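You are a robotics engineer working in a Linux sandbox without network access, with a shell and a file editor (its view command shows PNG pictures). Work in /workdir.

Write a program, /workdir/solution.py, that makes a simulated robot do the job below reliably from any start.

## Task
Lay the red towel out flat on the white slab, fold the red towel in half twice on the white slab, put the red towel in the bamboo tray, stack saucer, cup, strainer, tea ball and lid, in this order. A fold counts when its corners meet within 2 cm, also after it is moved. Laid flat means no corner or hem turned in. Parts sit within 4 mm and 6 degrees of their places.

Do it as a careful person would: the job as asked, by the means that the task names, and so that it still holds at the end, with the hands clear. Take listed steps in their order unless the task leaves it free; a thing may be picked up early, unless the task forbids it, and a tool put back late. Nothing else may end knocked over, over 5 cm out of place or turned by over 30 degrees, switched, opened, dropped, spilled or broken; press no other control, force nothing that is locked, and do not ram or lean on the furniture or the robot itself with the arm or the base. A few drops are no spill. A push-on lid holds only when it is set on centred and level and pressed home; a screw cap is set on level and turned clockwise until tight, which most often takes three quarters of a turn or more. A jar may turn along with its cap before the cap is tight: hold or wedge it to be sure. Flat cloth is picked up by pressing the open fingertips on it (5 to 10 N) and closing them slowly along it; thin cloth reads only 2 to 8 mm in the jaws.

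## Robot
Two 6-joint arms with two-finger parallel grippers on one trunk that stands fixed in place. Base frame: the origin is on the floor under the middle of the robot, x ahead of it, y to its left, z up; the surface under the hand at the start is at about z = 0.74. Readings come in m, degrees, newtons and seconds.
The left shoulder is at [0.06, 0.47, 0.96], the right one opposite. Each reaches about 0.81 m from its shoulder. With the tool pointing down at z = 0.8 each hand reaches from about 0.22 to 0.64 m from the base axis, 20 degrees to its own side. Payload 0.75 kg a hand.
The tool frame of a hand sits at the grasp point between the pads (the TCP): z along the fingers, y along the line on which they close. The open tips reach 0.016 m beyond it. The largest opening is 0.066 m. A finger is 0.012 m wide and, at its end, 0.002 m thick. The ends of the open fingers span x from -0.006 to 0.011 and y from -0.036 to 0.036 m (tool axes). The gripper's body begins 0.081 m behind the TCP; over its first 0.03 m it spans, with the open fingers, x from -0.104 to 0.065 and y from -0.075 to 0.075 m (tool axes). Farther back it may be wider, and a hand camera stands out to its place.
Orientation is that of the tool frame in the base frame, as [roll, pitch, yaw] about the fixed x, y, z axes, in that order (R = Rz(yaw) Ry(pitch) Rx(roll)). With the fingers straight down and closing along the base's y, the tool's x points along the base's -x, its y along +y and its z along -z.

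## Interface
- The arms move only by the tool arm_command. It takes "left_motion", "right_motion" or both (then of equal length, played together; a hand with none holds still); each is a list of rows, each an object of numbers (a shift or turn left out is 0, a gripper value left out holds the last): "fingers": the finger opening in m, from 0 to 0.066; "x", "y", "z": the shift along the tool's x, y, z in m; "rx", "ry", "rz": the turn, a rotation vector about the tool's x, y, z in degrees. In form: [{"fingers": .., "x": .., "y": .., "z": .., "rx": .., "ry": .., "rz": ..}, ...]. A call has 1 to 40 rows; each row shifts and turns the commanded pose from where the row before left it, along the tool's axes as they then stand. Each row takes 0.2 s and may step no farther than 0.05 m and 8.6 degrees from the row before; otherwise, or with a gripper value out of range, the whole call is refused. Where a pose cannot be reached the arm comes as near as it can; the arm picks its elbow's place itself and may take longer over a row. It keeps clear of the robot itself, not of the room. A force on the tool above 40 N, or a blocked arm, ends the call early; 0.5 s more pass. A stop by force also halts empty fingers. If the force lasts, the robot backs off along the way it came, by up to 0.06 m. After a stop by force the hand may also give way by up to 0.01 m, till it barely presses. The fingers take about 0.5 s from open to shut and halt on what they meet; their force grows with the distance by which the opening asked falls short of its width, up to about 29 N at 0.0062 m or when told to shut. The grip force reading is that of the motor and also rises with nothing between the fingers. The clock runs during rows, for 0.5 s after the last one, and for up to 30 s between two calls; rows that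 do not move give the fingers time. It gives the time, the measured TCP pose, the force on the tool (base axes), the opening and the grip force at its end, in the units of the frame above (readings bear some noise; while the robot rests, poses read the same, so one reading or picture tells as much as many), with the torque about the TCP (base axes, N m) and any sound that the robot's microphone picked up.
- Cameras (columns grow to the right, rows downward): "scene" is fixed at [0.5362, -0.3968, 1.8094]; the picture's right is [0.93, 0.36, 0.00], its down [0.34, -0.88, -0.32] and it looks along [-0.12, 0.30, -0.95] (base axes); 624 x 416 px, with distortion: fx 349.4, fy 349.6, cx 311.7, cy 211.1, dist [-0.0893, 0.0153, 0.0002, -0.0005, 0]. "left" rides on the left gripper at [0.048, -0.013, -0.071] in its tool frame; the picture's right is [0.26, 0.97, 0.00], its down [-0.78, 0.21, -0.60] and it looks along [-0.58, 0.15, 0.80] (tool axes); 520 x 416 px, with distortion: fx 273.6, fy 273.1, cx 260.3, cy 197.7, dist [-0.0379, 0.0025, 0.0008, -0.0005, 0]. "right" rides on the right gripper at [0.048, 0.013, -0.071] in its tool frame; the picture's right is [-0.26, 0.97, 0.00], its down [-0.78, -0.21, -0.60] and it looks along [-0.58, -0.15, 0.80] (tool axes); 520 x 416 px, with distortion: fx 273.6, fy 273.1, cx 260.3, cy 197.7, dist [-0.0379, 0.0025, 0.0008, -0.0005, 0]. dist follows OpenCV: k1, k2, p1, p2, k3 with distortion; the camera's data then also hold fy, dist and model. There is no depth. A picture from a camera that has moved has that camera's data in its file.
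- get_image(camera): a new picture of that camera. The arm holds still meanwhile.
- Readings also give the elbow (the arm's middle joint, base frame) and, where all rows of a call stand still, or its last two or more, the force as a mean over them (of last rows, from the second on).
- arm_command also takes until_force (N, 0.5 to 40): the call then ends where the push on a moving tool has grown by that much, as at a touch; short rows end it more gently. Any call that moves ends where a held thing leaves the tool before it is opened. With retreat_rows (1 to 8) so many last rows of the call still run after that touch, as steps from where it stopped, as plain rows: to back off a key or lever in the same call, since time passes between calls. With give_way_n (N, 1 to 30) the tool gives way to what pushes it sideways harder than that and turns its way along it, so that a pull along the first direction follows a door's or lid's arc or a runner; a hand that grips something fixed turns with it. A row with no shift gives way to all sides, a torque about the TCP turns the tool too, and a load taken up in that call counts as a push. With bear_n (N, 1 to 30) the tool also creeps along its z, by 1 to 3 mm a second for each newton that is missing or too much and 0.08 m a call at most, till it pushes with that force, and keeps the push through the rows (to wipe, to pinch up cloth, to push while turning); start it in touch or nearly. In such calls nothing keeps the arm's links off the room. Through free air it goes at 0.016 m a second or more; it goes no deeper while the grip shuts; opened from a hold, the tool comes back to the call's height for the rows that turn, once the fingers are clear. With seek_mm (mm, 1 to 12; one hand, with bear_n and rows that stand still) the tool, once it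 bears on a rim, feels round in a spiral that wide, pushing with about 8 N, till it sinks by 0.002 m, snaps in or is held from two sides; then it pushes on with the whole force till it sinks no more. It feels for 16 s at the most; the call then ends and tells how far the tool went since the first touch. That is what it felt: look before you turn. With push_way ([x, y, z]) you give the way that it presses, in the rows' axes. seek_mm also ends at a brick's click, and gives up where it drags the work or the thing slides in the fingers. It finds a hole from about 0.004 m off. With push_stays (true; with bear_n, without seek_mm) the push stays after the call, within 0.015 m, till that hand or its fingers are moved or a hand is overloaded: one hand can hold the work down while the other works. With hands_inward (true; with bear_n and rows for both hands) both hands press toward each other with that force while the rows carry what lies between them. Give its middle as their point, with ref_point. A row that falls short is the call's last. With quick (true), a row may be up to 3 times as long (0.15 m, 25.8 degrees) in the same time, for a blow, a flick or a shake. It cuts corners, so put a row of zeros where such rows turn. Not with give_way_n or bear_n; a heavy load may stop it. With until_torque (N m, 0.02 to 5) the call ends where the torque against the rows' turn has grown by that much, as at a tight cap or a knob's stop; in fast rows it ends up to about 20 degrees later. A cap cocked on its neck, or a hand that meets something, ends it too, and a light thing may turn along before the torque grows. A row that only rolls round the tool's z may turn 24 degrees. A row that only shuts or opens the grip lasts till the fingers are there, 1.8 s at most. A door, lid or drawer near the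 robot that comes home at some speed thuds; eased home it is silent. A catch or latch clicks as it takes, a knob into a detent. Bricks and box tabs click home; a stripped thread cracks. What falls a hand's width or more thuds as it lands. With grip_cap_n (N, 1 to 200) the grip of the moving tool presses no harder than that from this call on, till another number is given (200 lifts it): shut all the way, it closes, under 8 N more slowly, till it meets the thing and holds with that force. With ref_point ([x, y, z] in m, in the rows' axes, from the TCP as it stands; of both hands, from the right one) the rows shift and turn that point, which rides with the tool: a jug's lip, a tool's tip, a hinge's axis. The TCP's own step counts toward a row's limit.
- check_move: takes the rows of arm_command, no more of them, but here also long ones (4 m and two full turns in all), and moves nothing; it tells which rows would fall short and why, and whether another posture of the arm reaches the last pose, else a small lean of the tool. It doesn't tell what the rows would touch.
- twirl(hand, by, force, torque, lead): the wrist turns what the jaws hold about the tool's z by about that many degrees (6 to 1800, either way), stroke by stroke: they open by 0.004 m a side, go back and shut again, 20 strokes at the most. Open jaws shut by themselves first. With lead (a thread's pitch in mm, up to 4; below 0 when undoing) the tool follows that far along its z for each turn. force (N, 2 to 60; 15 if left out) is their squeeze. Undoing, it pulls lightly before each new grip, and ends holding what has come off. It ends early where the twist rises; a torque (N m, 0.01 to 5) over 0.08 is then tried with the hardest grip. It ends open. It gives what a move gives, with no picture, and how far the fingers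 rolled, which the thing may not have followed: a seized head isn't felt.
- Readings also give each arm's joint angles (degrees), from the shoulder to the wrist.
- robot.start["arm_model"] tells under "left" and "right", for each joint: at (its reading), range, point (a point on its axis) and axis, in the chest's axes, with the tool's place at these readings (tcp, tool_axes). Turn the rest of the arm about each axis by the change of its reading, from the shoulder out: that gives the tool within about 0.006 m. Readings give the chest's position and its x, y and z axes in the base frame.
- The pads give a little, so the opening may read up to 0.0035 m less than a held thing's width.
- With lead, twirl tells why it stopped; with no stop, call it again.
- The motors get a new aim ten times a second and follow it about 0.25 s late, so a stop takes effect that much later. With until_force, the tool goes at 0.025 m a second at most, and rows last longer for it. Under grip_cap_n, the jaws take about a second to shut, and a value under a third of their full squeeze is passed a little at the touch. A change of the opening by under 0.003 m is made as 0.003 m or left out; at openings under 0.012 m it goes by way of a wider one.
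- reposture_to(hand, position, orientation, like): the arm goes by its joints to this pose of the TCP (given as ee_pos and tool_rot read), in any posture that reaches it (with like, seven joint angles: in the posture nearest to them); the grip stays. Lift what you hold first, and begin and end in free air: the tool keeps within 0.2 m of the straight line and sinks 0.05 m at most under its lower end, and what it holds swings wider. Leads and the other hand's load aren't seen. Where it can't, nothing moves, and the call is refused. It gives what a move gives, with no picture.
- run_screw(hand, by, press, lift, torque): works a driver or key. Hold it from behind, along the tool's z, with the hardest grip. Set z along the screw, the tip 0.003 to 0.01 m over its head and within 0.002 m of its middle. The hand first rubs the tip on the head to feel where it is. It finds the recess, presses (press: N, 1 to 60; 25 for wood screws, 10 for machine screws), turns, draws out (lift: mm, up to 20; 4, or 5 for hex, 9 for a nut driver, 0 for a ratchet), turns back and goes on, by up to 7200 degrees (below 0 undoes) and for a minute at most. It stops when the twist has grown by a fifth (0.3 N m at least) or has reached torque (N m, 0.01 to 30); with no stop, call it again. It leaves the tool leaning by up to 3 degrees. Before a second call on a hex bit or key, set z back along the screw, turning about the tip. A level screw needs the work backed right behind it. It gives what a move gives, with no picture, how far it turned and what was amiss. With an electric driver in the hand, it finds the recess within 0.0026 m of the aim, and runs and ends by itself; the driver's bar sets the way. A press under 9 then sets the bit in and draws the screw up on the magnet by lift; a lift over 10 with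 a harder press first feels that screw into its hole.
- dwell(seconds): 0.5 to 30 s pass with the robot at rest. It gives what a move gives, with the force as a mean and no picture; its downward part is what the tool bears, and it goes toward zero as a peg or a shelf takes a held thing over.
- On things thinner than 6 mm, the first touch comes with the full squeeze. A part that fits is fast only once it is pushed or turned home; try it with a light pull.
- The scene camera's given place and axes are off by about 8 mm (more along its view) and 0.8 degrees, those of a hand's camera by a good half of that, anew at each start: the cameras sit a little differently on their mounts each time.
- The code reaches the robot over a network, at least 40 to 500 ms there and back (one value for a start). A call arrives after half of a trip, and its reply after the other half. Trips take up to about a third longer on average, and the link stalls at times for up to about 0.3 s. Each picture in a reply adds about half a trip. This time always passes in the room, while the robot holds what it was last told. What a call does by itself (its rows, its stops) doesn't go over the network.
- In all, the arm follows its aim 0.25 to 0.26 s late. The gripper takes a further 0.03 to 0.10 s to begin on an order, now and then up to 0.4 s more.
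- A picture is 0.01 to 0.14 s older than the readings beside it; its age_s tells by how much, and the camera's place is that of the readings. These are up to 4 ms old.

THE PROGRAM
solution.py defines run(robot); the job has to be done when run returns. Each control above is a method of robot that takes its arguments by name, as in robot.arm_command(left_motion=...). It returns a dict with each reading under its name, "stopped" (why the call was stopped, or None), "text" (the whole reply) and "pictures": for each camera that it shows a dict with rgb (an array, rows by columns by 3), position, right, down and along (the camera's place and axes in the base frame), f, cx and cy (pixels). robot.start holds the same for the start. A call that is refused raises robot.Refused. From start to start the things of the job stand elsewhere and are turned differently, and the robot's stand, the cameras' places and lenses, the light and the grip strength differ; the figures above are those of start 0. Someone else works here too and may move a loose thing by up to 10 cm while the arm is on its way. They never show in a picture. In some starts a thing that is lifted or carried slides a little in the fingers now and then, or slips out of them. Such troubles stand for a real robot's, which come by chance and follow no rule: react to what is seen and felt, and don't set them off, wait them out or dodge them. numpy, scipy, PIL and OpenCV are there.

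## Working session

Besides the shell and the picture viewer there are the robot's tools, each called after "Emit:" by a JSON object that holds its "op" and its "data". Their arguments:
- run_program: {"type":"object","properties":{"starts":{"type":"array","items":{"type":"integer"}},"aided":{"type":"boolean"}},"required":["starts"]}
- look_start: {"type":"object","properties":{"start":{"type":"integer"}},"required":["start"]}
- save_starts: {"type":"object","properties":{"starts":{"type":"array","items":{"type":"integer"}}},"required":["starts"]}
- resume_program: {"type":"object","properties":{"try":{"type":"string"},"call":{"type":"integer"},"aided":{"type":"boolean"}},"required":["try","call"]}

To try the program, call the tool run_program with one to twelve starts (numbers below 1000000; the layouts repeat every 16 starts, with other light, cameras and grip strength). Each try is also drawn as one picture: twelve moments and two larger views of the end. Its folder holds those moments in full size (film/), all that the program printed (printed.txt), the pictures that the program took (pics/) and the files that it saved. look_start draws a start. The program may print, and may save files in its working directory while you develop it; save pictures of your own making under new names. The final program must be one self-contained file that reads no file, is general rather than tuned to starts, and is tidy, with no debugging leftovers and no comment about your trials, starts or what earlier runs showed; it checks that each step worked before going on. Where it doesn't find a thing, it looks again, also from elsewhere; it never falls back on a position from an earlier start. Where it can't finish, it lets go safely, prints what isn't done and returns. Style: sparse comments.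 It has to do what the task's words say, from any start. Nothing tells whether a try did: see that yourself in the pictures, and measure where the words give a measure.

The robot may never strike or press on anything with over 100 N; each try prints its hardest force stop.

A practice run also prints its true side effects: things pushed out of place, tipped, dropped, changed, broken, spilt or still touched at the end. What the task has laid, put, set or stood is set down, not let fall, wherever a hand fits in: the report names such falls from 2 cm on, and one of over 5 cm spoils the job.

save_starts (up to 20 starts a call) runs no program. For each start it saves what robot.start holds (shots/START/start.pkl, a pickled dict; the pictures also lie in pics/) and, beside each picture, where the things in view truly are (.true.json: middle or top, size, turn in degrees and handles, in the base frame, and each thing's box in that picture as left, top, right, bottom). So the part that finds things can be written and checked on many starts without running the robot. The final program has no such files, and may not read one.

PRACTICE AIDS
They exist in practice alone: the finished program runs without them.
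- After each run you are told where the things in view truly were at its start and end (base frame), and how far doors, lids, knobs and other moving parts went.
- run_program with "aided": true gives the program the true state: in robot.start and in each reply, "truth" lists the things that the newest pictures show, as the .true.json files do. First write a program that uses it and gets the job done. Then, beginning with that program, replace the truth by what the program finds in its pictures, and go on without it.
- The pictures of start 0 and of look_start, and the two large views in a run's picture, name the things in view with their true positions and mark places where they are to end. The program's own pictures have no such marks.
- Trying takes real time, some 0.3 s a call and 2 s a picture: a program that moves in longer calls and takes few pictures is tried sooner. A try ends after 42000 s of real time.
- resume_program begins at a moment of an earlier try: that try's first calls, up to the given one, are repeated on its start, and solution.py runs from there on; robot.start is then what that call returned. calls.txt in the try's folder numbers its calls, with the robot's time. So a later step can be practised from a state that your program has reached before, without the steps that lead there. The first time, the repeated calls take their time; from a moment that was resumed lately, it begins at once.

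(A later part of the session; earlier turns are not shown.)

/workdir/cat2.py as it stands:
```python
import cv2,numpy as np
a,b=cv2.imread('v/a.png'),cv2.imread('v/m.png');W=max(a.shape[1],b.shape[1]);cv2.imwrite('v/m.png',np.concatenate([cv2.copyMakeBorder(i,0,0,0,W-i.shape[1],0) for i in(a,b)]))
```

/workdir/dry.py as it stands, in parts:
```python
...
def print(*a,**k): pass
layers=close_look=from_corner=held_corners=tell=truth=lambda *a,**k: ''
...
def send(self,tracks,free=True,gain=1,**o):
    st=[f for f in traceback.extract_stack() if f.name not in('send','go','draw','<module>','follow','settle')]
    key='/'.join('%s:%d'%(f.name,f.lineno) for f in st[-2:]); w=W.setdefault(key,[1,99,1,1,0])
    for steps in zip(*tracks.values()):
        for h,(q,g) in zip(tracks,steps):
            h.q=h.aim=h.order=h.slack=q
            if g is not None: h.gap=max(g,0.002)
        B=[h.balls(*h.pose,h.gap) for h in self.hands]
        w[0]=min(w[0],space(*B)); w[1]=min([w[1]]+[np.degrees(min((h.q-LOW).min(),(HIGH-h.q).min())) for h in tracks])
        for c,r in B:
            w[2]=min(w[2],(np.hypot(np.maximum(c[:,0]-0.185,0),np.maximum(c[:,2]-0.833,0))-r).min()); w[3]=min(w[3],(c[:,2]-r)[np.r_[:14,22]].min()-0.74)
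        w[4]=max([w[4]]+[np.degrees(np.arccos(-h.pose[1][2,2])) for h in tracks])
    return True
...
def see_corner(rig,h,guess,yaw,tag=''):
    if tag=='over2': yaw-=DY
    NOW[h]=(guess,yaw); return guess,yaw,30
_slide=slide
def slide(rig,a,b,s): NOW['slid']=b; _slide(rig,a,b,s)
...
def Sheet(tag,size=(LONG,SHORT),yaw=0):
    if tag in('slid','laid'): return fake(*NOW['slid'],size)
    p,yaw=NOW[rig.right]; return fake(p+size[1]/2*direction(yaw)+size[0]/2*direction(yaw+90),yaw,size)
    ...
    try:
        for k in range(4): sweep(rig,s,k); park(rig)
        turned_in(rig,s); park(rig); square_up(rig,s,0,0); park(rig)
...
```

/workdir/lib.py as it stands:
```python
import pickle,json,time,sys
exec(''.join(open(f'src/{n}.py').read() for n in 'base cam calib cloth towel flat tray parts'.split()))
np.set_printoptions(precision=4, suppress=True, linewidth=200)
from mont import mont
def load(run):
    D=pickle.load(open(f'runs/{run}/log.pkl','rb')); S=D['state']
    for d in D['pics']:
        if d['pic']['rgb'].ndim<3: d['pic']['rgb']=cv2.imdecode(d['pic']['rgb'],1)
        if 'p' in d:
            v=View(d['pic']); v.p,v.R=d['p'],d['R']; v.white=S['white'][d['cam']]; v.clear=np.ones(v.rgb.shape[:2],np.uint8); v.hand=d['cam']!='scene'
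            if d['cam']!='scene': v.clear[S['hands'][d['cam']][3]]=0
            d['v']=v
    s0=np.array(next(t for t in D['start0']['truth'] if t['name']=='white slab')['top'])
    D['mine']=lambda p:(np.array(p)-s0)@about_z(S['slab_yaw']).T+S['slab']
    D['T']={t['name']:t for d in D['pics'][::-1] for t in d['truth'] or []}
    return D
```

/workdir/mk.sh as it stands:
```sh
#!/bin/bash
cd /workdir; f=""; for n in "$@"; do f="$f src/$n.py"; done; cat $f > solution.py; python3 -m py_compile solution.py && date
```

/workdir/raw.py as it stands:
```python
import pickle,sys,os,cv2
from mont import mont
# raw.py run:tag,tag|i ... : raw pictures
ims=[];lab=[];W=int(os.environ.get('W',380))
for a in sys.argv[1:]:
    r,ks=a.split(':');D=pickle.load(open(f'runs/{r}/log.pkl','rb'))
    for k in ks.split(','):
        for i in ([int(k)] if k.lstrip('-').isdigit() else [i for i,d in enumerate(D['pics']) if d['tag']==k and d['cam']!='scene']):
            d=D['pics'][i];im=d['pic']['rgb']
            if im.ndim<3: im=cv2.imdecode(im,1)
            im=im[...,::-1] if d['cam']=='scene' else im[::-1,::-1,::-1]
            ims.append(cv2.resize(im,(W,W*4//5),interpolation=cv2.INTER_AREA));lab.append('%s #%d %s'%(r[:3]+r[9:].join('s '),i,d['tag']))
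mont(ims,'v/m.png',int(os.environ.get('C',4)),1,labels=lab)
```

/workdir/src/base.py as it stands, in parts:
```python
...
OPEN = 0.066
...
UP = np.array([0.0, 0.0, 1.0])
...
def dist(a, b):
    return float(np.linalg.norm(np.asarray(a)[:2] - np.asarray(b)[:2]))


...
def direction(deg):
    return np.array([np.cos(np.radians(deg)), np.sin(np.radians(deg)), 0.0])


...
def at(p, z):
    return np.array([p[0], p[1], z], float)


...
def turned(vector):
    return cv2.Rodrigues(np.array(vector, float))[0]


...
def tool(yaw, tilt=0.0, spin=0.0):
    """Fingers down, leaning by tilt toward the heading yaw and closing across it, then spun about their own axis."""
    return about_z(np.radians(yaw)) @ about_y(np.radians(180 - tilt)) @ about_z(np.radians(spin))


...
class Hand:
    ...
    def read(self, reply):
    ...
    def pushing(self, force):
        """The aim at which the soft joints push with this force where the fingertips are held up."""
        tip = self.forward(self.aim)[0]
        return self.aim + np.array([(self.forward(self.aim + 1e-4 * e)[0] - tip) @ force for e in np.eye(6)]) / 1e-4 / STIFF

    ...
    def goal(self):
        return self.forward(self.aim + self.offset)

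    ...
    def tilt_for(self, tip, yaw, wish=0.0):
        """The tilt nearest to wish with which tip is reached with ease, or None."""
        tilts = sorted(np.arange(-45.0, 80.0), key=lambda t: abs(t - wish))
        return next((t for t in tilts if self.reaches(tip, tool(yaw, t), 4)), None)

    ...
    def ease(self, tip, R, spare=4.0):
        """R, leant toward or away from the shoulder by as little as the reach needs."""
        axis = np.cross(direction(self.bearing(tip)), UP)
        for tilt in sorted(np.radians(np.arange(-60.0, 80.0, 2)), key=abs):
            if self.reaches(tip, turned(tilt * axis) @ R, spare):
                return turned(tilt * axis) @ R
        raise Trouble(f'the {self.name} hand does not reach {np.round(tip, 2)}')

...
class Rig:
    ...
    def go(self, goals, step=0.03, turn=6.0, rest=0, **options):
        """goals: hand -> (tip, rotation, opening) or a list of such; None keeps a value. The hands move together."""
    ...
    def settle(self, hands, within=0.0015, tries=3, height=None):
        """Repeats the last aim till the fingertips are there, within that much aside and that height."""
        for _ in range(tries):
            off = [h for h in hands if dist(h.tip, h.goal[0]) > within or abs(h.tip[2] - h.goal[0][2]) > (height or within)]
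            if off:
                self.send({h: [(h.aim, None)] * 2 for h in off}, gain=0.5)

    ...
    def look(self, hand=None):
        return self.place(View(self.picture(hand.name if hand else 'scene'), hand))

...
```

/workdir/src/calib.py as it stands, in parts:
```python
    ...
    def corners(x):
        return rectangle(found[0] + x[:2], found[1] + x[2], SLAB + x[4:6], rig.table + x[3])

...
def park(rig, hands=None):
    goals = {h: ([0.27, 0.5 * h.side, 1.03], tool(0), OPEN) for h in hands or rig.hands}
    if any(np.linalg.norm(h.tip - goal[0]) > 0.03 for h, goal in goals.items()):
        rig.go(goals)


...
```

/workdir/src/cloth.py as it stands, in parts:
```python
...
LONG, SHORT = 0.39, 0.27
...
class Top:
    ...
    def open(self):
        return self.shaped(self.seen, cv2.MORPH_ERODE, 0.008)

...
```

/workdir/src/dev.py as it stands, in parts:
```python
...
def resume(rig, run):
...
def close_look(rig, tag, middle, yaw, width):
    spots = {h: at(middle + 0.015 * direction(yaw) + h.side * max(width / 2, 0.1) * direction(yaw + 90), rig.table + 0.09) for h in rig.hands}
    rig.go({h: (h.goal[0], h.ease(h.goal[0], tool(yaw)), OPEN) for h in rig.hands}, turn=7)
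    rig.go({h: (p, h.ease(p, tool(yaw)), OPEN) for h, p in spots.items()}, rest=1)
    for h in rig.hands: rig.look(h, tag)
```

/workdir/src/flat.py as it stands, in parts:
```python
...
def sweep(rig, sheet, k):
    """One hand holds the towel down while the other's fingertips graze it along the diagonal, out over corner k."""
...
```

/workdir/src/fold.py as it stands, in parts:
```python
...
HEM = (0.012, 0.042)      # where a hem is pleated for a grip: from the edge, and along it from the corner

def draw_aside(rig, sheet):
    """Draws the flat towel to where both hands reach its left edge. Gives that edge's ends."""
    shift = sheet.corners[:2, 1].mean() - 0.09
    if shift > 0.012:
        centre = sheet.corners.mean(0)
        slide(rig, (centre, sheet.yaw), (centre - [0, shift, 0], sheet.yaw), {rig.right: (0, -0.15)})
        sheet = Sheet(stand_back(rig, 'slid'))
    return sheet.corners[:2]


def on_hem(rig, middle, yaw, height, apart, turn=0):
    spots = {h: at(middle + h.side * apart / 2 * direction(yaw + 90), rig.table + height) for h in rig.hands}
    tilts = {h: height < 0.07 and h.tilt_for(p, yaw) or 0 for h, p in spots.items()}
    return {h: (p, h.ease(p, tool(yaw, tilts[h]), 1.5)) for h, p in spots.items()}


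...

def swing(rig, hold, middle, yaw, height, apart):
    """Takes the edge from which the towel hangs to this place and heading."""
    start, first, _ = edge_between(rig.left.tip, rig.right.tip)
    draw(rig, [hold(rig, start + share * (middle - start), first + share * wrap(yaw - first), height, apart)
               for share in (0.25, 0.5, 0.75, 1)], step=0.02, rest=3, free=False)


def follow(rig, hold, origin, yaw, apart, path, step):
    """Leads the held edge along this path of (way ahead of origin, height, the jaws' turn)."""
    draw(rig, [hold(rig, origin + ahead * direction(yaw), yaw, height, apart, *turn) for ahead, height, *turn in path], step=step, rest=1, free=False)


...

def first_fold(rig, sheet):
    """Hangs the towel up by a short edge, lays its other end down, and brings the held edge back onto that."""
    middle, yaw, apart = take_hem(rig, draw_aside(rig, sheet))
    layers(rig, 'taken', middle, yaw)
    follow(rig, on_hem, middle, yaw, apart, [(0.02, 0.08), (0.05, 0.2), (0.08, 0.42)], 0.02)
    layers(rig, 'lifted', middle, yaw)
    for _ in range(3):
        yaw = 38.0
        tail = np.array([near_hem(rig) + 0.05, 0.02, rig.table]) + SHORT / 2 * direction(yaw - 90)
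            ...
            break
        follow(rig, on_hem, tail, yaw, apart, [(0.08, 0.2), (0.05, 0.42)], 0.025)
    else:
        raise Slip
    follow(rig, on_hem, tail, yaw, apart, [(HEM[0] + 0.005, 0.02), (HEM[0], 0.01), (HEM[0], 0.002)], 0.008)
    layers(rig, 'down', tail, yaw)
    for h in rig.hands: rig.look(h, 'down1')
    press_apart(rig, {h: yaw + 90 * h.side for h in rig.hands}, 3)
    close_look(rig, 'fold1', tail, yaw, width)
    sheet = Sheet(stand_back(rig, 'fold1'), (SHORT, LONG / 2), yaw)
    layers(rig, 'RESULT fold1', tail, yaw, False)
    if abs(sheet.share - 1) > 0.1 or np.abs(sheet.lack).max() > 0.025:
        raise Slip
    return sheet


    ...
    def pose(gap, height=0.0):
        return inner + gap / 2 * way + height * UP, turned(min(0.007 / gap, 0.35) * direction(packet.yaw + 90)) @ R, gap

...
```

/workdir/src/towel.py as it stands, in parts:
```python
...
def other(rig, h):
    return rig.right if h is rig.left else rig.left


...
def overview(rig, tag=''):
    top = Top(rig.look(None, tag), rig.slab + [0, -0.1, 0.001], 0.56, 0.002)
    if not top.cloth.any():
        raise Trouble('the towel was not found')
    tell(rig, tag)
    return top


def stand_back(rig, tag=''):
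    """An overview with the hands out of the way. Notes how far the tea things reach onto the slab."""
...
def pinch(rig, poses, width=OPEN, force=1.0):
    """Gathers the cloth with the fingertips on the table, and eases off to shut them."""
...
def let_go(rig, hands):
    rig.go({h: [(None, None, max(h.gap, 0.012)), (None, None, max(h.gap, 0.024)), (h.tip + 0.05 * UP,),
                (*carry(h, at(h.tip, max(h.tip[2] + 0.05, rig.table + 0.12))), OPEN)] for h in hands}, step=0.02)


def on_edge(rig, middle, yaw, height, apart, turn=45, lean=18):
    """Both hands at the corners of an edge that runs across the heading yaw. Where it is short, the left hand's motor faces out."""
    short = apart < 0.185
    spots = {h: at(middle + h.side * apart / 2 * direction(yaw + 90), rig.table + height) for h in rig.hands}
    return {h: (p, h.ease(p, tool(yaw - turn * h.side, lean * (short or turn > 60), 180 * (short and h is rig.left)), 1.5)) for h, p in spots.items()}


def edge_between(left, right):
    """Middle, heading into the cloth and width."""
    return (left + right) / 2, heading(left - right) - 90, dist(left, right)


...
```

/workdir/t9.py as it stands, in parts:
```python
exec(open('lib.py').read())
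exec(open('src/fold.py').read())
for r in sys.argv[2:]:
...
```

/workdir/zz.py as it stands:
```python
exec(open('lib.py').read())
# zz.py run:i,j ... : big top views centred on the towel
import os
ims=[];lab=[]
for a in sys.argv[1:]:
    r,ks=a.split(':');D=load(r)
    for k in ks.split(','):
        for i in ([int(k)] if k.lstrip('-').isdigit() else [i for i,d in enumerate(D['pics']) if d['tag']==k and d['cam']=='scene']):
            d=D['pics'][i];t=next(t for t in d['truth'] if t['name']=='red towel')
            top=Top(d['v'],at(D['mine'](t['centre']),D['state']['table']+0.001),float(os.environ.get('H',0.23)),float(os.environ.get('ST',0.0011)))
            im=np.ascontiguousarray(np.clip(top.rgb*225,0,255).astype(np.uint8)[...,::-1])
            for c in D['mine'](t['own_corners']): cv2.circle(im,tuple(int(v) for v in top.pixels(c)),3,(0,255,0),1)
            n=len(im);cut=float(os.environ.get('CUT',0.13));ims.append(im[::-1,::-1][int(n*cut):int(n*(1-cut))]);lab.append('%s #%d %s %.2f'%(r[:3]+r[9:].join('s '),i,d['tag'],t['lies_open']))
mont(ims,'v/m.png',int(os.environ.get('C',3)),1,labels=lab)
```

View /workdir/v/m.png

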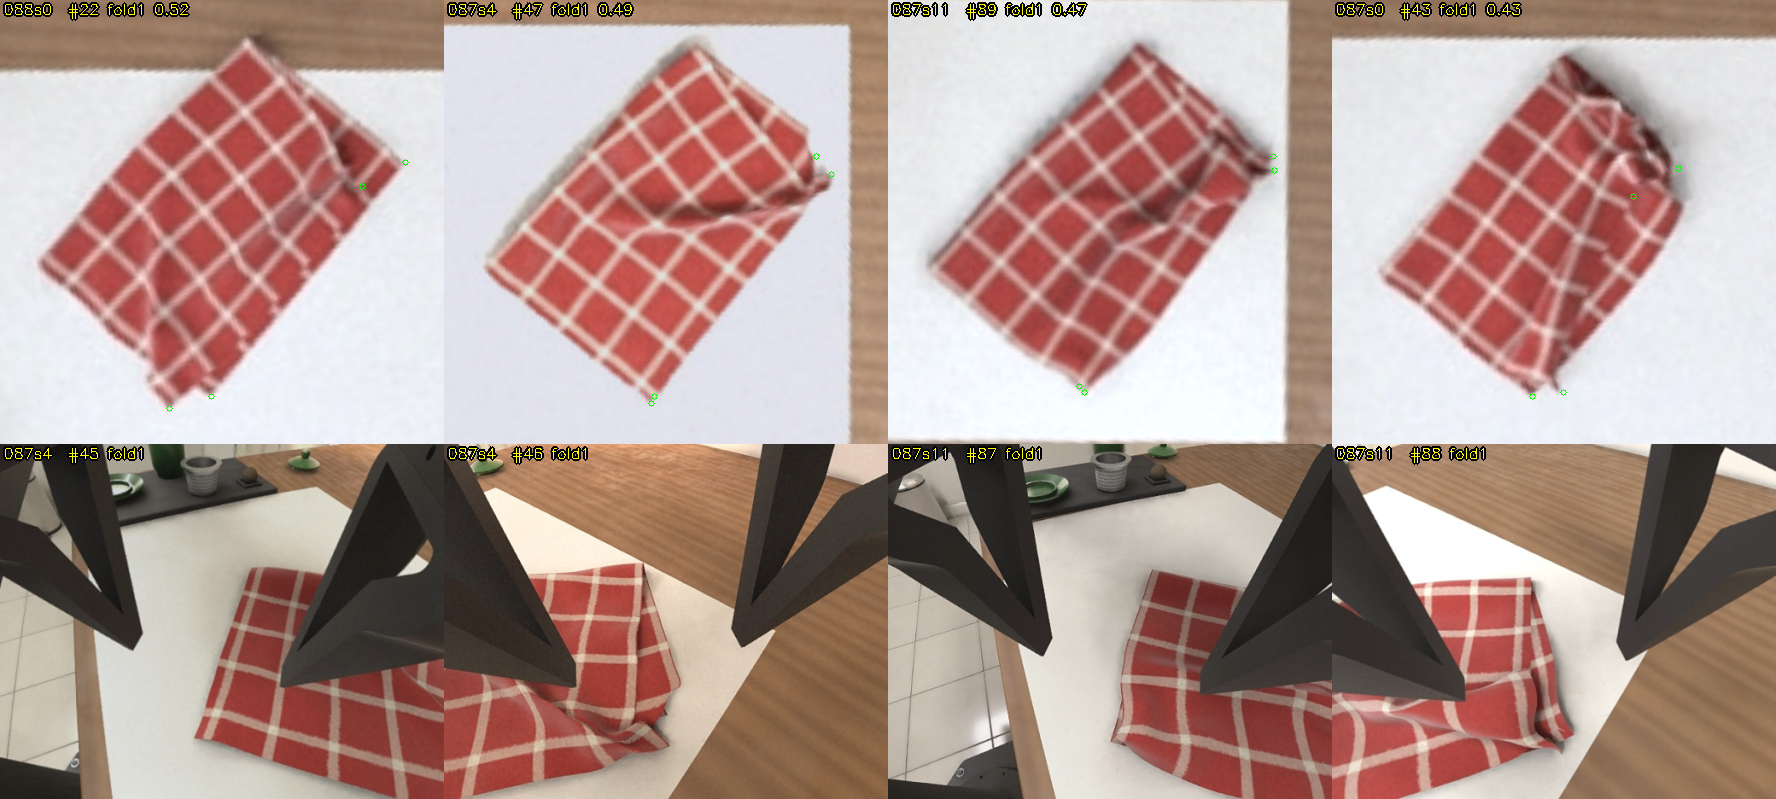

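```bash
cd /workdir
python3 - <<'E'
s=open('src/fold.py').read()
a=s.index('HEM = '); b=s.index('def draw_aside')
s=s[:a]+"HEM = 0.011       # how far from both edges of a corner the outer fingertip takes the towel\n\n\n"+s[b:]
a=s.index('def on_hem'); b=s.index('def swing')
s=s[:a]+'''def on_hem(rig, middle, yaw, height, apart, lean=10):
    """Both hands on a hem that runs across the heading yaw, leaning apart. The towel hangs longer from the left one."""
    poses = {}
    for h in rig.hands:
        p = at(middle + h.side * apart / 2 * direction(yaw + 90), rig.table + height + h.side * np.interp(height, (0.12, 0.3), (0, SKEW)))
        tilt = height < 0.07 and h.tilt_for(p, yaw) or 0
        poses[h] = p, h.ease(p, turned(-np.radians(lean) * h.side * direction(yaw)) @ tool(yaw, tilt), 1.5)
    return poses


def take_hem(rig, ends):
    """Grips the edge between these corners by two small pleats. Gives its middle and heading, and the hands' distance."""
    for force in (4, 6, 8):
        middle, yaw, width = edge_between(*ends)
        rig.go({h: (*pose, OPEN) for h, pose in on_hem(rig, middle + 0.01 * direction(yaw), yaw, 0.09, width, 0).items()}, rest=1)
        ends = [see_corner(rig, h, end, yaw)[0] for h, end in zip(rig.hands, ends)]
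        middle, yaw, width = edge_between(*ends)
        if abs(width - SHORT) > 0.03:
            break
        if pinch(rig, on_hem(rig, middle + HEM * direction(yaw), yaw, 0.0, width - 2 * HEM - 0.06, 0), 0.06, force):
            return middle, yaw, max(dist(rig.left.tip, rig.right.tip), 0.155) + 0.008
        spread_hem(rig, middle, yaw)
    raise Slip


def spread_hem(rig, middle, yaw):
    """Lets go of the hem: the outer fingertips draw its pleats out till the corners lie on this edge."""
    first = dist(rig.left.tip, rig.right.tip)
    for _ in range(3):
        gaps = np.linspace(min(h.gap for h in rig.hands), (SHORT - 2 * HEM - first) / 2, 6)[1:]
        path = [on_hem(rig, middle + HEM * direction(yaw), yaw, 0.052 * gap - PRESS, first + gap, 6) for gap in gaps]
        if rig.go({h: [(*poses[h], gap) for poses, gap in zip(path, gaps)] for h in rig.hands}, free=False):
            break
    for h in rig.hands: print('   opened', h.name, ((h.tip - h.goal[0]) @ np.array([direction(yaw), direction(yaw + 90), UP]).T * 1000).round(1), h.gap)
    layers(rig, 'opened', middle, yaw)
    rig.go({h: (h.tip + 0.06 * UP,) for h in rig.hands}, step=0.02)


'''+s[b:]
a=s.index('def first_fold'); b=s.index("    close_look(rig, 'fold1'")
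s=s[:a]+'''SKEW, PRESS = 0.013, 0.002
def first_fold(rig, sheet):
    """Hangs the towel up by a short edge, lays its other end down, and brings the held edge back onto that."""
    middle, yaw, apart = take_hem(rig, draw_aside(rig, sheet))
    layers(rig, 'taken', middle, yaw)
    follow(rig, on_hem, middle, yaw, apart, [(0.02, 0.08), (0.05, 0.2), (0.08, 0.42)], 0.02)
    for _ in range(3):
        yaw = 30.0
        tail = np.array([max(rig.slab[0] - 0.19, 0.3), 0.03, rig.table]) + SHORT / 2 * direction(yaw - 90)
        swing(rig, on_hem, tail - 0.085 * direction(yaw), yaw, 0.42, apart)
        layers(rig, 'hang', tail, yaw)
        for leg in [[(-0.085, 0.37), (-0.05, 0.345)], [(-0.01, 0.325), (0.045, 0.3)], [(0.115, 0.26)], [(0.16, 0.2)]]:
            follow(rig, on_hem, tail, yaw, apart, leg, 0.016)
            layers(rig, 'land', tail, yaw)
        follow(rig, on_hem, tail, yaw, apart, [(0.155, 0.15), (0.1, 0.1), (0.055, 0.07)], 0.016)
        seen = [see_corner(rig, h, tail + h.side * SHORT / 2 * direction(yaw + 90), yaw, 'tail1') for h in rig.hands]
        tail, yaw, width = edge_between(seen[0][0], seen[1][0])
        layers(rig, 'tail', tail, yaw)
        follow(rig, on_hem, tail, yaw, apart, [(0.03, 0.045)], 0.012)
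        seen = [see_corner(rig, h, point, yaw, 'over1') for h, (point, _, _) in zip(rig.hands, seen)]
        tail, yaw, width = edge_between(seen[0][0], seen[1][0])
        if min(seen[0][2], seen[1][2]) > 20 and abs(width - SHORT) < 0.015:
            break
        follow(rig, on_hem, tail, yaw, apart, [(0.08, 0.2), (0.05, 0.42)], 0.025)
    else:
        raise Slip
    apart = dist(rig.left.tip, rig.right.tip)
    follow(rig, on_hem, tail, yaw, apart, [(HEM + 0.005, 0.025, 6), (HEM, 0.014, 6)], 0.008)
    rig.settle(rig.hands, 0.002, height=0.004)
    follow(rig, on_hem, tail, yaw, apart, [(HEM, -PRESS, 6)], 0.006)
    layers(rig, 'down', tail, yaw)
    for h in rig.hands: rig.look(h, 'down1')
    spread_hem(rig, tail, yaw)
'''+s[b:]
open('src/fold.py','w').write(s)
d=open('dry.py').read()
d=d.replace("_slide=slide","_th=take_hem\ntake_hem=lambda r,e:(*_th(r,e)[:2],0.158)\n_slide=slide").replace("for k in range(4): sweep(rig,s,k); park(rig)","for k in range(4*len(sys.argv[1:])): sweep(rig,s,k); park(rig)").replace("w[4]>50","w[4]>35").replace("np.arccos(-h.pose[1][2,2])","np.arccos(min(-h.pose[1][2,2],1))")
open('dry.py','w').write(d)
E
python3 dry.py | sed -n '1,14p;50,70p'
```

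```text
== 0.448 -0.02 0.24
  lay_out:1012/stretch:970                   apart 243 joint 35.0 stand 213 low 352 tilt 35
  lay_out:1012/stretch:972                   apart 253 joint 36.1 stand 345 low 359 tilt 35
  lay_out:1013                               apart 177 joint 17.6 stand 69 low 87 tilt 35
  first_fold:1258                            apart 14 joint 4.6 stand 57 low 83 tilt 48
  first_fold:1262/swing:1239                 apart 43 joint 2.5 stand 316 low 444 tilt 46
  second_fold:1298/peel:850                  apart 84 joint 1.8 stand 77 low 128 tilt 38
  second_fold:1302                           apart 90 joint 1.7 stand 164 low 103 tilt 38
== 0.448 0.03 0.145
  lay_out:1012/stretch:972                   apart 253 joint 27.4 stand 329 low 359 tilt 35
  lay_out:1013                               apart 177 joint 6.1 stand 69 low 87 tilt 35
  first_fold:1258                            apart 14 joint 4.6 stand 57 low 83 tilt 48
  first_fold:1262/swing:1239                 apart 43 joint 2.5 stand 316 low 444 tilt 46
  second_fold:1298/peel:850                  apart 84 joint 1.8 stand 77 low 128 tilt 38
```

```bash
cd /workdir && ./mk.sh base cam calib cloth dev towel flat tray fold e46
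```

```text
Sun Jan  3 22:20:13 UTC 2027
```

Emit:
{"op": "resume_program", "data": {"try": "088_start0", "call": 98, "aided": true}}

```text
start 0: the program ran to its end; ended at 279 s after 68 calls; force stops 0; side effects: towel tray was pushed out of place; tea towel is still touched; picture: runs/089_start0/film.png
truly, at the start (base frame, m): red towel middle [0.526, 0.111, 0.76], its own corners [[0.582, 0.207, 0.742], [0.473, 0.121, 0.741], [0.503, -0.007, 0.741], [0.597, 0.148, 0.744]], 25% lying open; white slab top [0.448, -0.02, 0.74], turned -90.0 degrees; towel tray top [0.464, -0.36, 0.746], turned -104.0 degrees; green saucer middle [0.318, 0.258, 0.757], turned -25.0 degrees; green tea cup middle [0.421, 0.372, 0.783], turned -90.0 degrees; tea strainer middle [0.634, 0.316, 0.761], turned 72.0 degrees; pressed tea ball middle [0.535, 0.277, 0.762], turned -91.0 degrees; green cup lid middle [0.309, 0.372, 0.766], turned 86.0 degrees; tea board middle [0.423, 0.325, 0.747], turned -90.0 degrees
truly, at the end (base frame, m): red towel middle [0.433, -0.049, 0.744], its own corners [[0.286, 0.019, 0.759], [0.302, 0.021, 0.743], [0.427, -0.215, 0.741], [0.417, -0.205, 0.748]], 46% lying open; white slab top [0.448, -0.02, 0.74], turned -90.0 degrees; towel tray top [0.425, -0.448, 0.746], turned -90.0 degrees; green saucer middle [0.318, 0.258, 0.757], turned -25.0 degrees; green tea cup middle [0.421, 0.372, 0.783], turned -90.0 degrees; tea strainer middle [0.634, 0.316, 0.761], turned 72.0 degrees; pressed tea ball middle [0.535, 0.277, 0.762], turned -91.0 degrees; tea board middle [0.423, 0.325, 0.747], turned -90.0 degrees
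RESULT fold1 t=257 pairs 7 12 cross 273 275 all 280 [[-5, 139, 6], [-1, 133, 3], [-1, -142, 1], [1, -134, 10]]
RESULT slip ['line 1427, in second_fold', 'line 971, in take_edge']
```

```bash
cd /workdir && cat runs/089_start0/mine.txt | cut -c1-190 | tail -n +7; H=0.25 ST=0.0014 C=5 CUT=0.05 python3 zz.py 089_start0:land,tail,fold1,fold2,dragged,stowed; cp v/m.png v/a.png; W=356 C=5 python3 raw.py 089_start0:down1,fold1,over2,fold2,spine,hover; python3 cat2.py
```

```text
    corner left [552. 100.] yaw -90 legs 54
    corner right [281.  96.] yaw -88 legs 41
  pinch left [0.5112 0.0883] tilt 4 down [ 0.1 -1.6  4.4] shut [ -9.1 -10.6   1.4] gap 0.0065 t 210.7
  pinch right [0.3226 0.0858] tilt 9 down [0.2 2.7 2.7] shut [15.5 -5.4  2.7] gap 0.0037 t 210.7
taken t=211 pairs 387 382 cross 202 267 all 460 [[1, 107, 7], [388, 115, 1], [380, -152, 2], [3, -95, 3]] hands [21, 85, 1] [17, -79, 3] 0.0065 0.0037
hang t=223 pairs 341 323 cross 163 256 all 395 [[-110, 77, 403], [-53, 125, 70], [-40, -131, 74], [-97, -85, 389]] hands [-86, 83, 428] [-88, -78, 407] 0.0022 0.0024
land t=225 pairs 333 320 cross 168 255 all 392 [[-75, 84, 329], [-34, 132, 2], [-14, -122, 1], [-63, -83, 315]] hands [-50, 85, 355] [-53, -76, 333] 0.0022 0.0024
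land t=228 pairs 292 271 cross 170 254 all 352 [[20, 87, 285], [-30, 141, 2], [2, -111, 1], [33, -81, 268]] hands [44, 86, 310] [43, -73, 286] 0.0022 0.0024
land t=230 pairs 259 260 cross 169 267 all 341 [[89, 88, 241], [-6, 131, 4], [-5, -136, 1], [108, -80, 228]] hands [113, 85, 266] [114, -74, 247] 0.0022 0.0024
land t=232 pairs 228 240 cross 166 267 all 319 [[135, 88, 179], [-5, 131, 4], [-6, -137, 1], [153, -77, 171]] hands [159, 86, 206] [158, -74, 192] 0.0022 0.0024
    tail1 left [302.  27.] yaw 32 legs 11
    tail1 right [ 435. -211.] yaw 32 legs 21
tail t=236 pairs 68 88 cross 173 267 all 267 [[35, 93, 41], [-5, 135, 4], [-2, -132, 1], [47, -79, 50]] hands [55, 92, 71] [57, -68, 67] 0.0022 0.0024
    over1 left [295.  25.] yaw 29 legs 45
    over1 right [ 434. -212.] yaw 31 legs 39
down t=245 pairs 32 37 cross 204 272 all 272 [[8, 105, 3], [2, 137, 4], [-1, -135, 1], [3, -98, 3]] hands [9, 78, 4] [11, -81, 3] 0.0022 0.0024
   opened left [-3.  -6.6  5. ] 0.0445
   opened right [0.3 5.4 4.1] 0.0438
opened t=248 pairs 7 6 cross 277 278 all 283 [[-3, 143, 6], [1, 139, 1], [1, -140, 1], [3, -134, 2]] hands [8, 95, 5] [11, -96, 4] 0.0445 0.0438
  [fold1 t=257] [[290, 24, 6], [296, 21, 3], [435, -216, 1], [433, -208, 10]] open 0.52 top 0.753
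   border 0.236
   sheet 1.065 yaw 31 [103. 112. 100. 111.] [ 5. -9.  7. -8.] [4. 7. 3. 6.]
RESULT fold1 t=257 pairs 7 12 cross 273 275 all 280 [[-5, 139, 6], [-1, 133, 3], [-1, -142, 1], [1, -134, 10]]
    corner left [458. 122.] yaw -60 legs 53
    corner right [289.  23.] yaw -56 legs 45
  pinch left [0.4514 0.0979] tilt 0 down [-0.2  0.5 -0.5] shut [ 0.4  1.6 -0.5] gap 0.0 t 279.1
  pinch right [0.3137 0.0168] tilt 0 down [-0.6 -0.2  1.6] shut [0.9 2.4 1.1] gap 0.0029 t 279.1
RESULT slip ['line 1427, in second_fold', 'line 971, in take_edge']
```

View /workdir/v/m.png

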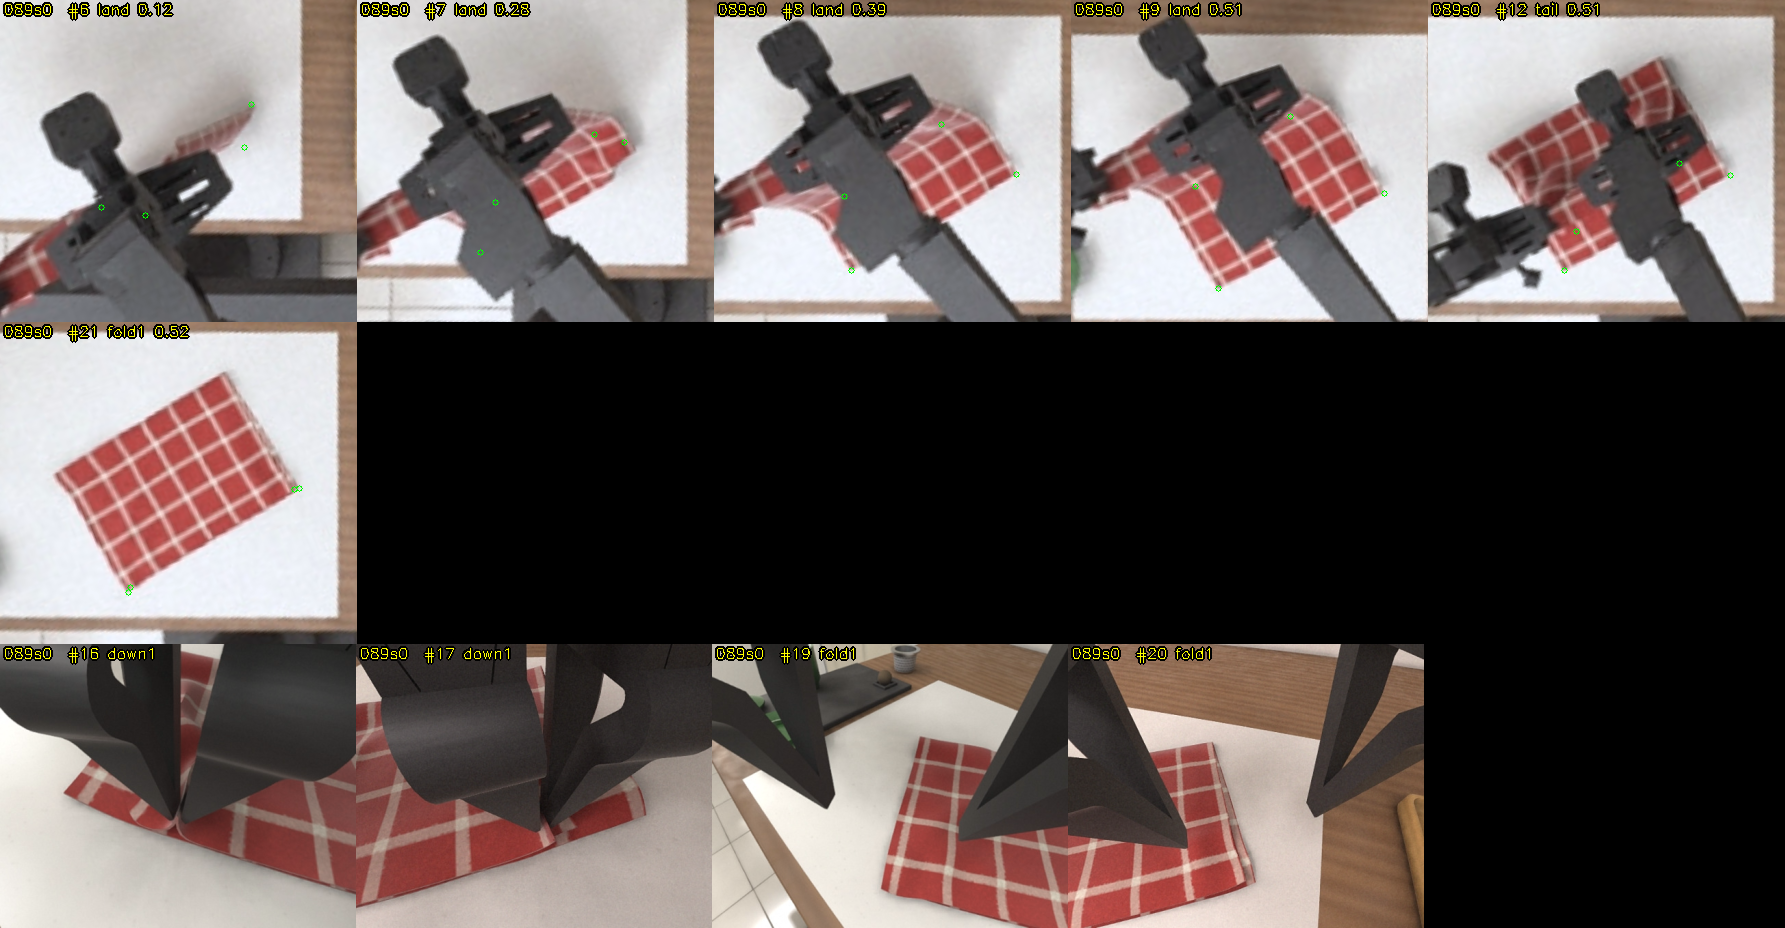

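```bash
cd /workdir
tail -n 14 runs/089_start0/calls.txt | cut -c1-150; ls runs/089_start0/film runs/089_start0/pics | tail -n 12; W=520 C=3 python3 raw.py 089_start0:-2,-1
```

```text
153 252.4 s get_image
154 256.6 s arm_command
155 256.7 s get_image
156 261.5 s arm_command
157 261.6 s get_image
158 261.9 s get_image
159 266.9 s arm_command
160 268.3 s arm_command
161 269.4 s arm_command
162 270.6 s arm_command
163 273.2 s arm_command
164 276.3 s arm_command
165 278.1 s arm_command
166 279.1 s arm_command
179_scene.json
179_scene.png
183_left.json
183_left.png
184_right.json
184_right.png
186_scene.json
186_scene.png
188_left.json
188_left.png
189_right.json
189_right.png
```

View /workdir/runs/089_start0/film.png

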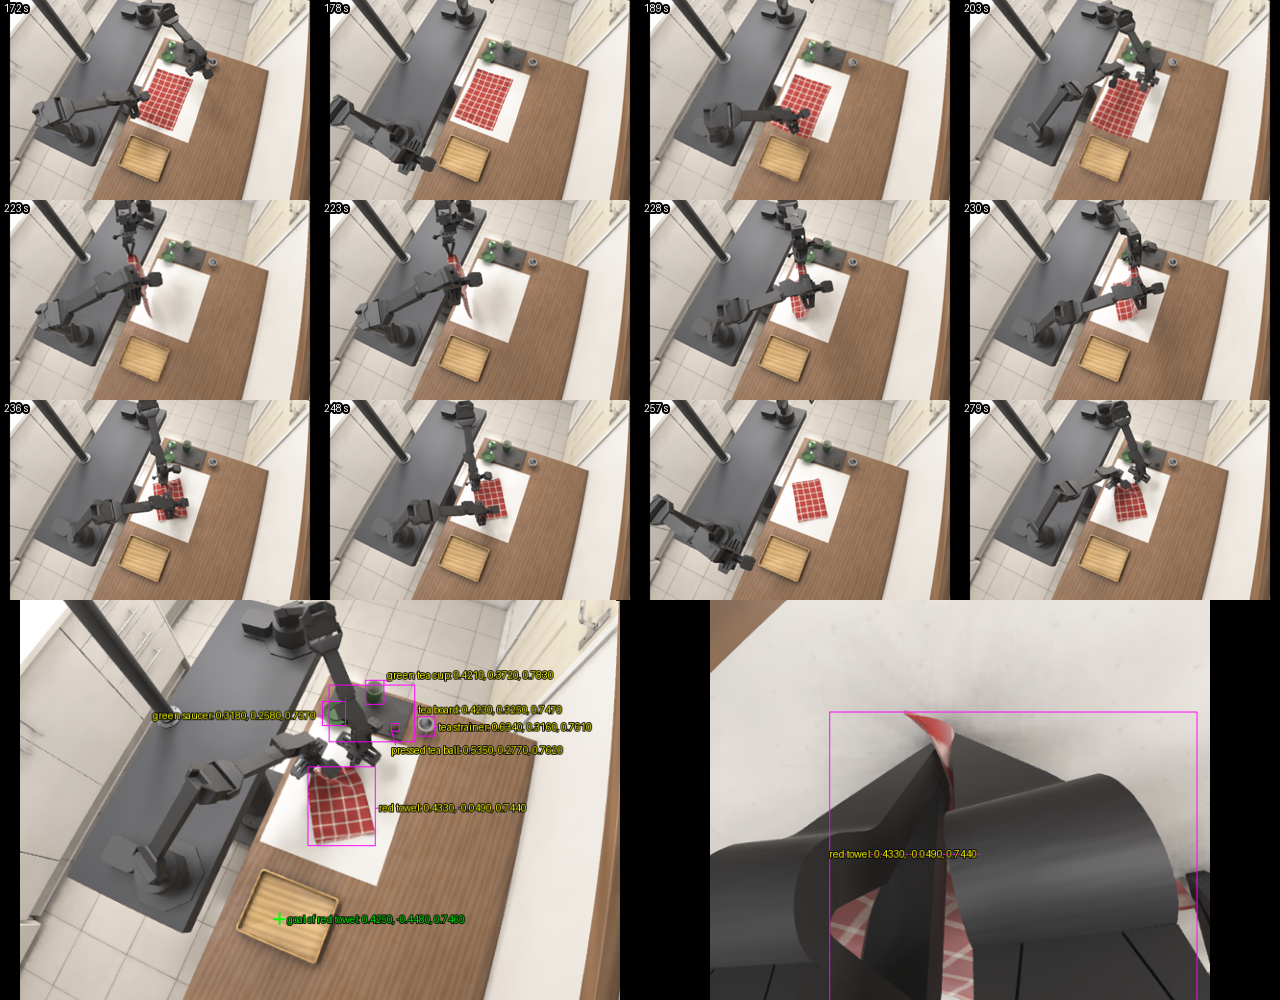

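```bash
cd /workdir && cat > src/e47.py <<'E'

def job(rig):
    resume(rig, '087'); L, R = rig.hands
    sheet = Sheet(overview(rig, 'fold1'), (SHORT, LONG / 2), 30)
    ends = sheet.corners[:2]
    middle, yaw, width = edge_between(*ends)
    spots = {h: at(middle + 0.015 * direction(yaw) + h.side * max(width / 2, 0.088) * direction(yaw + 90), rig.table + 0.09) for h in rig.hands}
    rig.go({h: (p, h.ease(p, tool(yaw)), OPEN) for h, p in spots.items()}, rest=1)
    middle, yaw, width = edge_between(*(see_corner(rig, h, end, yaw)[0] for h, end in zip(rig.hands, ends)))
    inset = 0.707 * 0.025
    poses = on_edge(rig, middle + inset * direction(yaw), yaw, 0.0, width - 2 * inset, lean=0)
    poses[L] = poses[L][0], tool(yaw - 45)
    for h in (L, R):
        park(rig, [other(rig, h)])
        p, Rt = poses[h]
        rig.go({h: [(p + 0.09 * UP, Rt, OPEN), (p + 0.012 * UP, Rt)]}); rig.settle([h], 0.002)
        rig.go({h: (p - 0.002 * UP, Rt)}, step=0.005, free=False); down = h.aim
        for w in (0.066, 0.045, 0.033, 0.022, 0.014):
            h.aim = down
            rig.send({h: [(h.pushing(-1 * UP), g) for g in np.linspace(h.gap, w, 3)[1:]]}, free=False); rig.look(h, 'x')
            print(h.name, h.gap, ((h.tip - p) * 1000).round(1), h.force); layers(rig, 'c', middle, yaw, False)
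        rig.send({h: [(down, 0)] * 2}, free=False); rig.look(h, 'x'); print(h.gap)
        rig.go({h: (p + 0.03 * UP + 0.005 * direction(yaw),)}, step=0.008, free=False); rig.look(h, 'x'); print(h.gap); layers(rig, 'up', middle, yaw, False)
        rig.go({h: (p + 0.005 * UP,)}, step=0.008, free=False)
        let_go(rig, [h]); rig.go({h: (p + 0.07 * UP, Rt)}); rig.look(h, 'x')
    stand_back(rig, 'end'); layers(rig, 'end', middle, yaw, False)
E
./mk.sh base cam calib cloth dev towel flat tray fold e47
```

```text
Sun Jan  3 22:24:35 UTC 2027
```

Emit:
{"op": "resume_program", "data": {"try": "089_start0", "call": 155, "aided": true}}

```text
start 0: the program ran to its end; ended at 338 s after 55 calls; force stops 0; side effects: towel tray was pushed out of place; picture: runs/090_start0/film.png
truly, at the start (base frame, m): red towel middle [0.526, 0.111, 0.76], its own corners [[0.582, 0.207, 0.742], [0.473, 0.121, 0.741], [0.503, -0.007, 0.741], [0.597, 0.148, 0.744]], 25% lying open; white slab top [0.448, -0.02, 0.74], turned -90.0 degrees; towel tray top [0.464, -0.36, 0.746], turned -104.0 degrees; green saucer middle [0.318, 0.258, 0.757], turned -25.0 degrees; green tea cup middle [0.421, 0.372, 0.783], turned -90.0 degrees; tea strainer middle [0.634, 0.316, 0.761], turned 72.0 degrees; pressed tea ball middle [0.535, 0.277, 0.762], turned -91.0 degrees; green cup lid middle [0.309, 0.372, 0.766], turned 86.0 degrees; tea board middle [0.423, 0.325, 0.747], turned -90.0 degrees
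truly, at the end (base frame, m): red towel middle [0.435, -0.036, 0.743], its own corners [[0.291, 0.027, 0.743], [0.289, 0.027, 0.741], [0.43, -0.206, 0.741], [0.421, -0.194, 0.748]], 51% lying open; white slab top [0.448, -0.02, 0.74], turned -90.0 degrees; towel tray top [0.425, -0.448, 0.746], turned -90.0 degrees; green saucer middle [0.318, 0.258, 0.757], turned -25.0 degrees; green tea cup middle [0.421, 0.372, 0.783], turned -90.0 degrees; tea strainer middle [0.634, 0.316, 0.761], turned 72.0 degrees; pressed tea ball middle [0.535, 0.277, 0.762], turned -91.0 degrees; green cup lid middle [0.309, 0.372, 0.766], turned 86.0 degrees; bamboo tray middle [0.425, -0.448, 0.751], turned -90.0 degrees; tea board middle [0.423, 0.325, 0.747], turned -90.0 degrees
```

```bash
cd /workdir && cat runs/090_start0/mine.txt | cut -c1-190 | tail -n +3;  W=420 C=4 python3 raw.py 090_start0:x
```

```text
    corner left [457. 122.] yaw -60 legs 54
    corner right [289.  24.] yaw -58 legs 44
left 0.066 [ 0.2 -3.7  1.5] [ 2.9 -1.6  9.5]
c t=275 pairs 7 12 cross 273 275 all 280 [[1, -97, 6], [6, -93, 3], [281, -93, 1], [273, -90, 10]]
left 0.0442 [-1.  -4.9  1.3] [ 1.3 -0.6  8.5]
c t=277 pairs 7 12 cross 273 277 all 282 [[-1, -92, 7], [4, -89, 3], [281, -93, 1], [272, -91, 9]]
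left 0.033 [-1.4 -4.9  1.1] [-2.   2.6  7.5]
c t=279 pairs 8 12 cross 275 277 all 283 [[-4, -87, 6], [3, -84, 3], [279, -93, 1], [271, -91, 9]]
left 0.0206 [-2.2 -4.9  1.1] [-2.9  3.2  7.7]
c t=281 pairs 7 12 cross 275 277 all 284 [[-6, -82, 5], [1, -81, 3], [278, -92, 1], [269, -90, 9]]
left 0.0141 [-2.2 -5.1  0.9] [ 3.4 -3.6 10.4]
c t=282 pairs 7 13 cross 275 278 all 285 [[-7, -77, 5], [-1, -77, 2], [277, -90, 1], [267, -89, 9]]
0.0043
0.0043
up t=285 pairs 19 17 cross 274 276 all 290 [[-15, -57, 6], [-3, -71, 2], [273, -88, 1], [257, -89, 8]]
right 0.0654 [ 2.4 -0.9  1.5] [ 2.9  5.  14.5]
c t=313 pairs 17 17 cross 274 276 all 290 [[-16, -65, 1], [-4, -77, 1], [273, -88, 1], [257, -89, 8]]
right 0.0451 [2.6 0.  1.6] [-3.2 -4.  11.5]
c t=315 pairs 17 17 cross 268 270 all 284 [[-11, -71, 1], [3, -82, 1], [273, -88, 1], [257, -89, 8]]
right 0.0307 [2.7 0.1 1.6] [ 3.5  8.9 12.2]
c t=317 pairs 15 17 cross 262 266 all 278 [[-5, -77, 1], [6, -87, 1], [273, -88, 1], [257, -89, 8]]
right 0.0199 [ 2.7 -0.   1.8] [ 1.8  5.9 11.4]
c t=319 pairs 11 17 cross 258 266 all 274 [[-1, -80, 1], [7, -89, 1], [273, -88, 1], [257, -89, 8]]
right 0.0135 [ 2.9 -0.1  1.8] [ 1.6  3.2 12.1]
c t=321 pairs 7 16 cross 257 266 all 271 [[2, -83, 1], [7, -89, 1], [273, -88, 1], [258, -88, 8]]
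0.0019
0.0019
up t=324 pairs 14 17 cross 242 254 all 258 [[16, -97, 17], [19, -101, 4], [273, -88, 1], [258, -89, 8]]
  [end t=338] [[296, 27, 3], [294, 27, 1], [435, -206, 1], [426, -194, 8]] open 0.51 top 0.763
   border 0.236
end t=338 pairs 3 17 cross 256 272 all 272 [[1, -90, 3], [0, -92, 1], [273, -88, 1], [258, -89, 8]]
```

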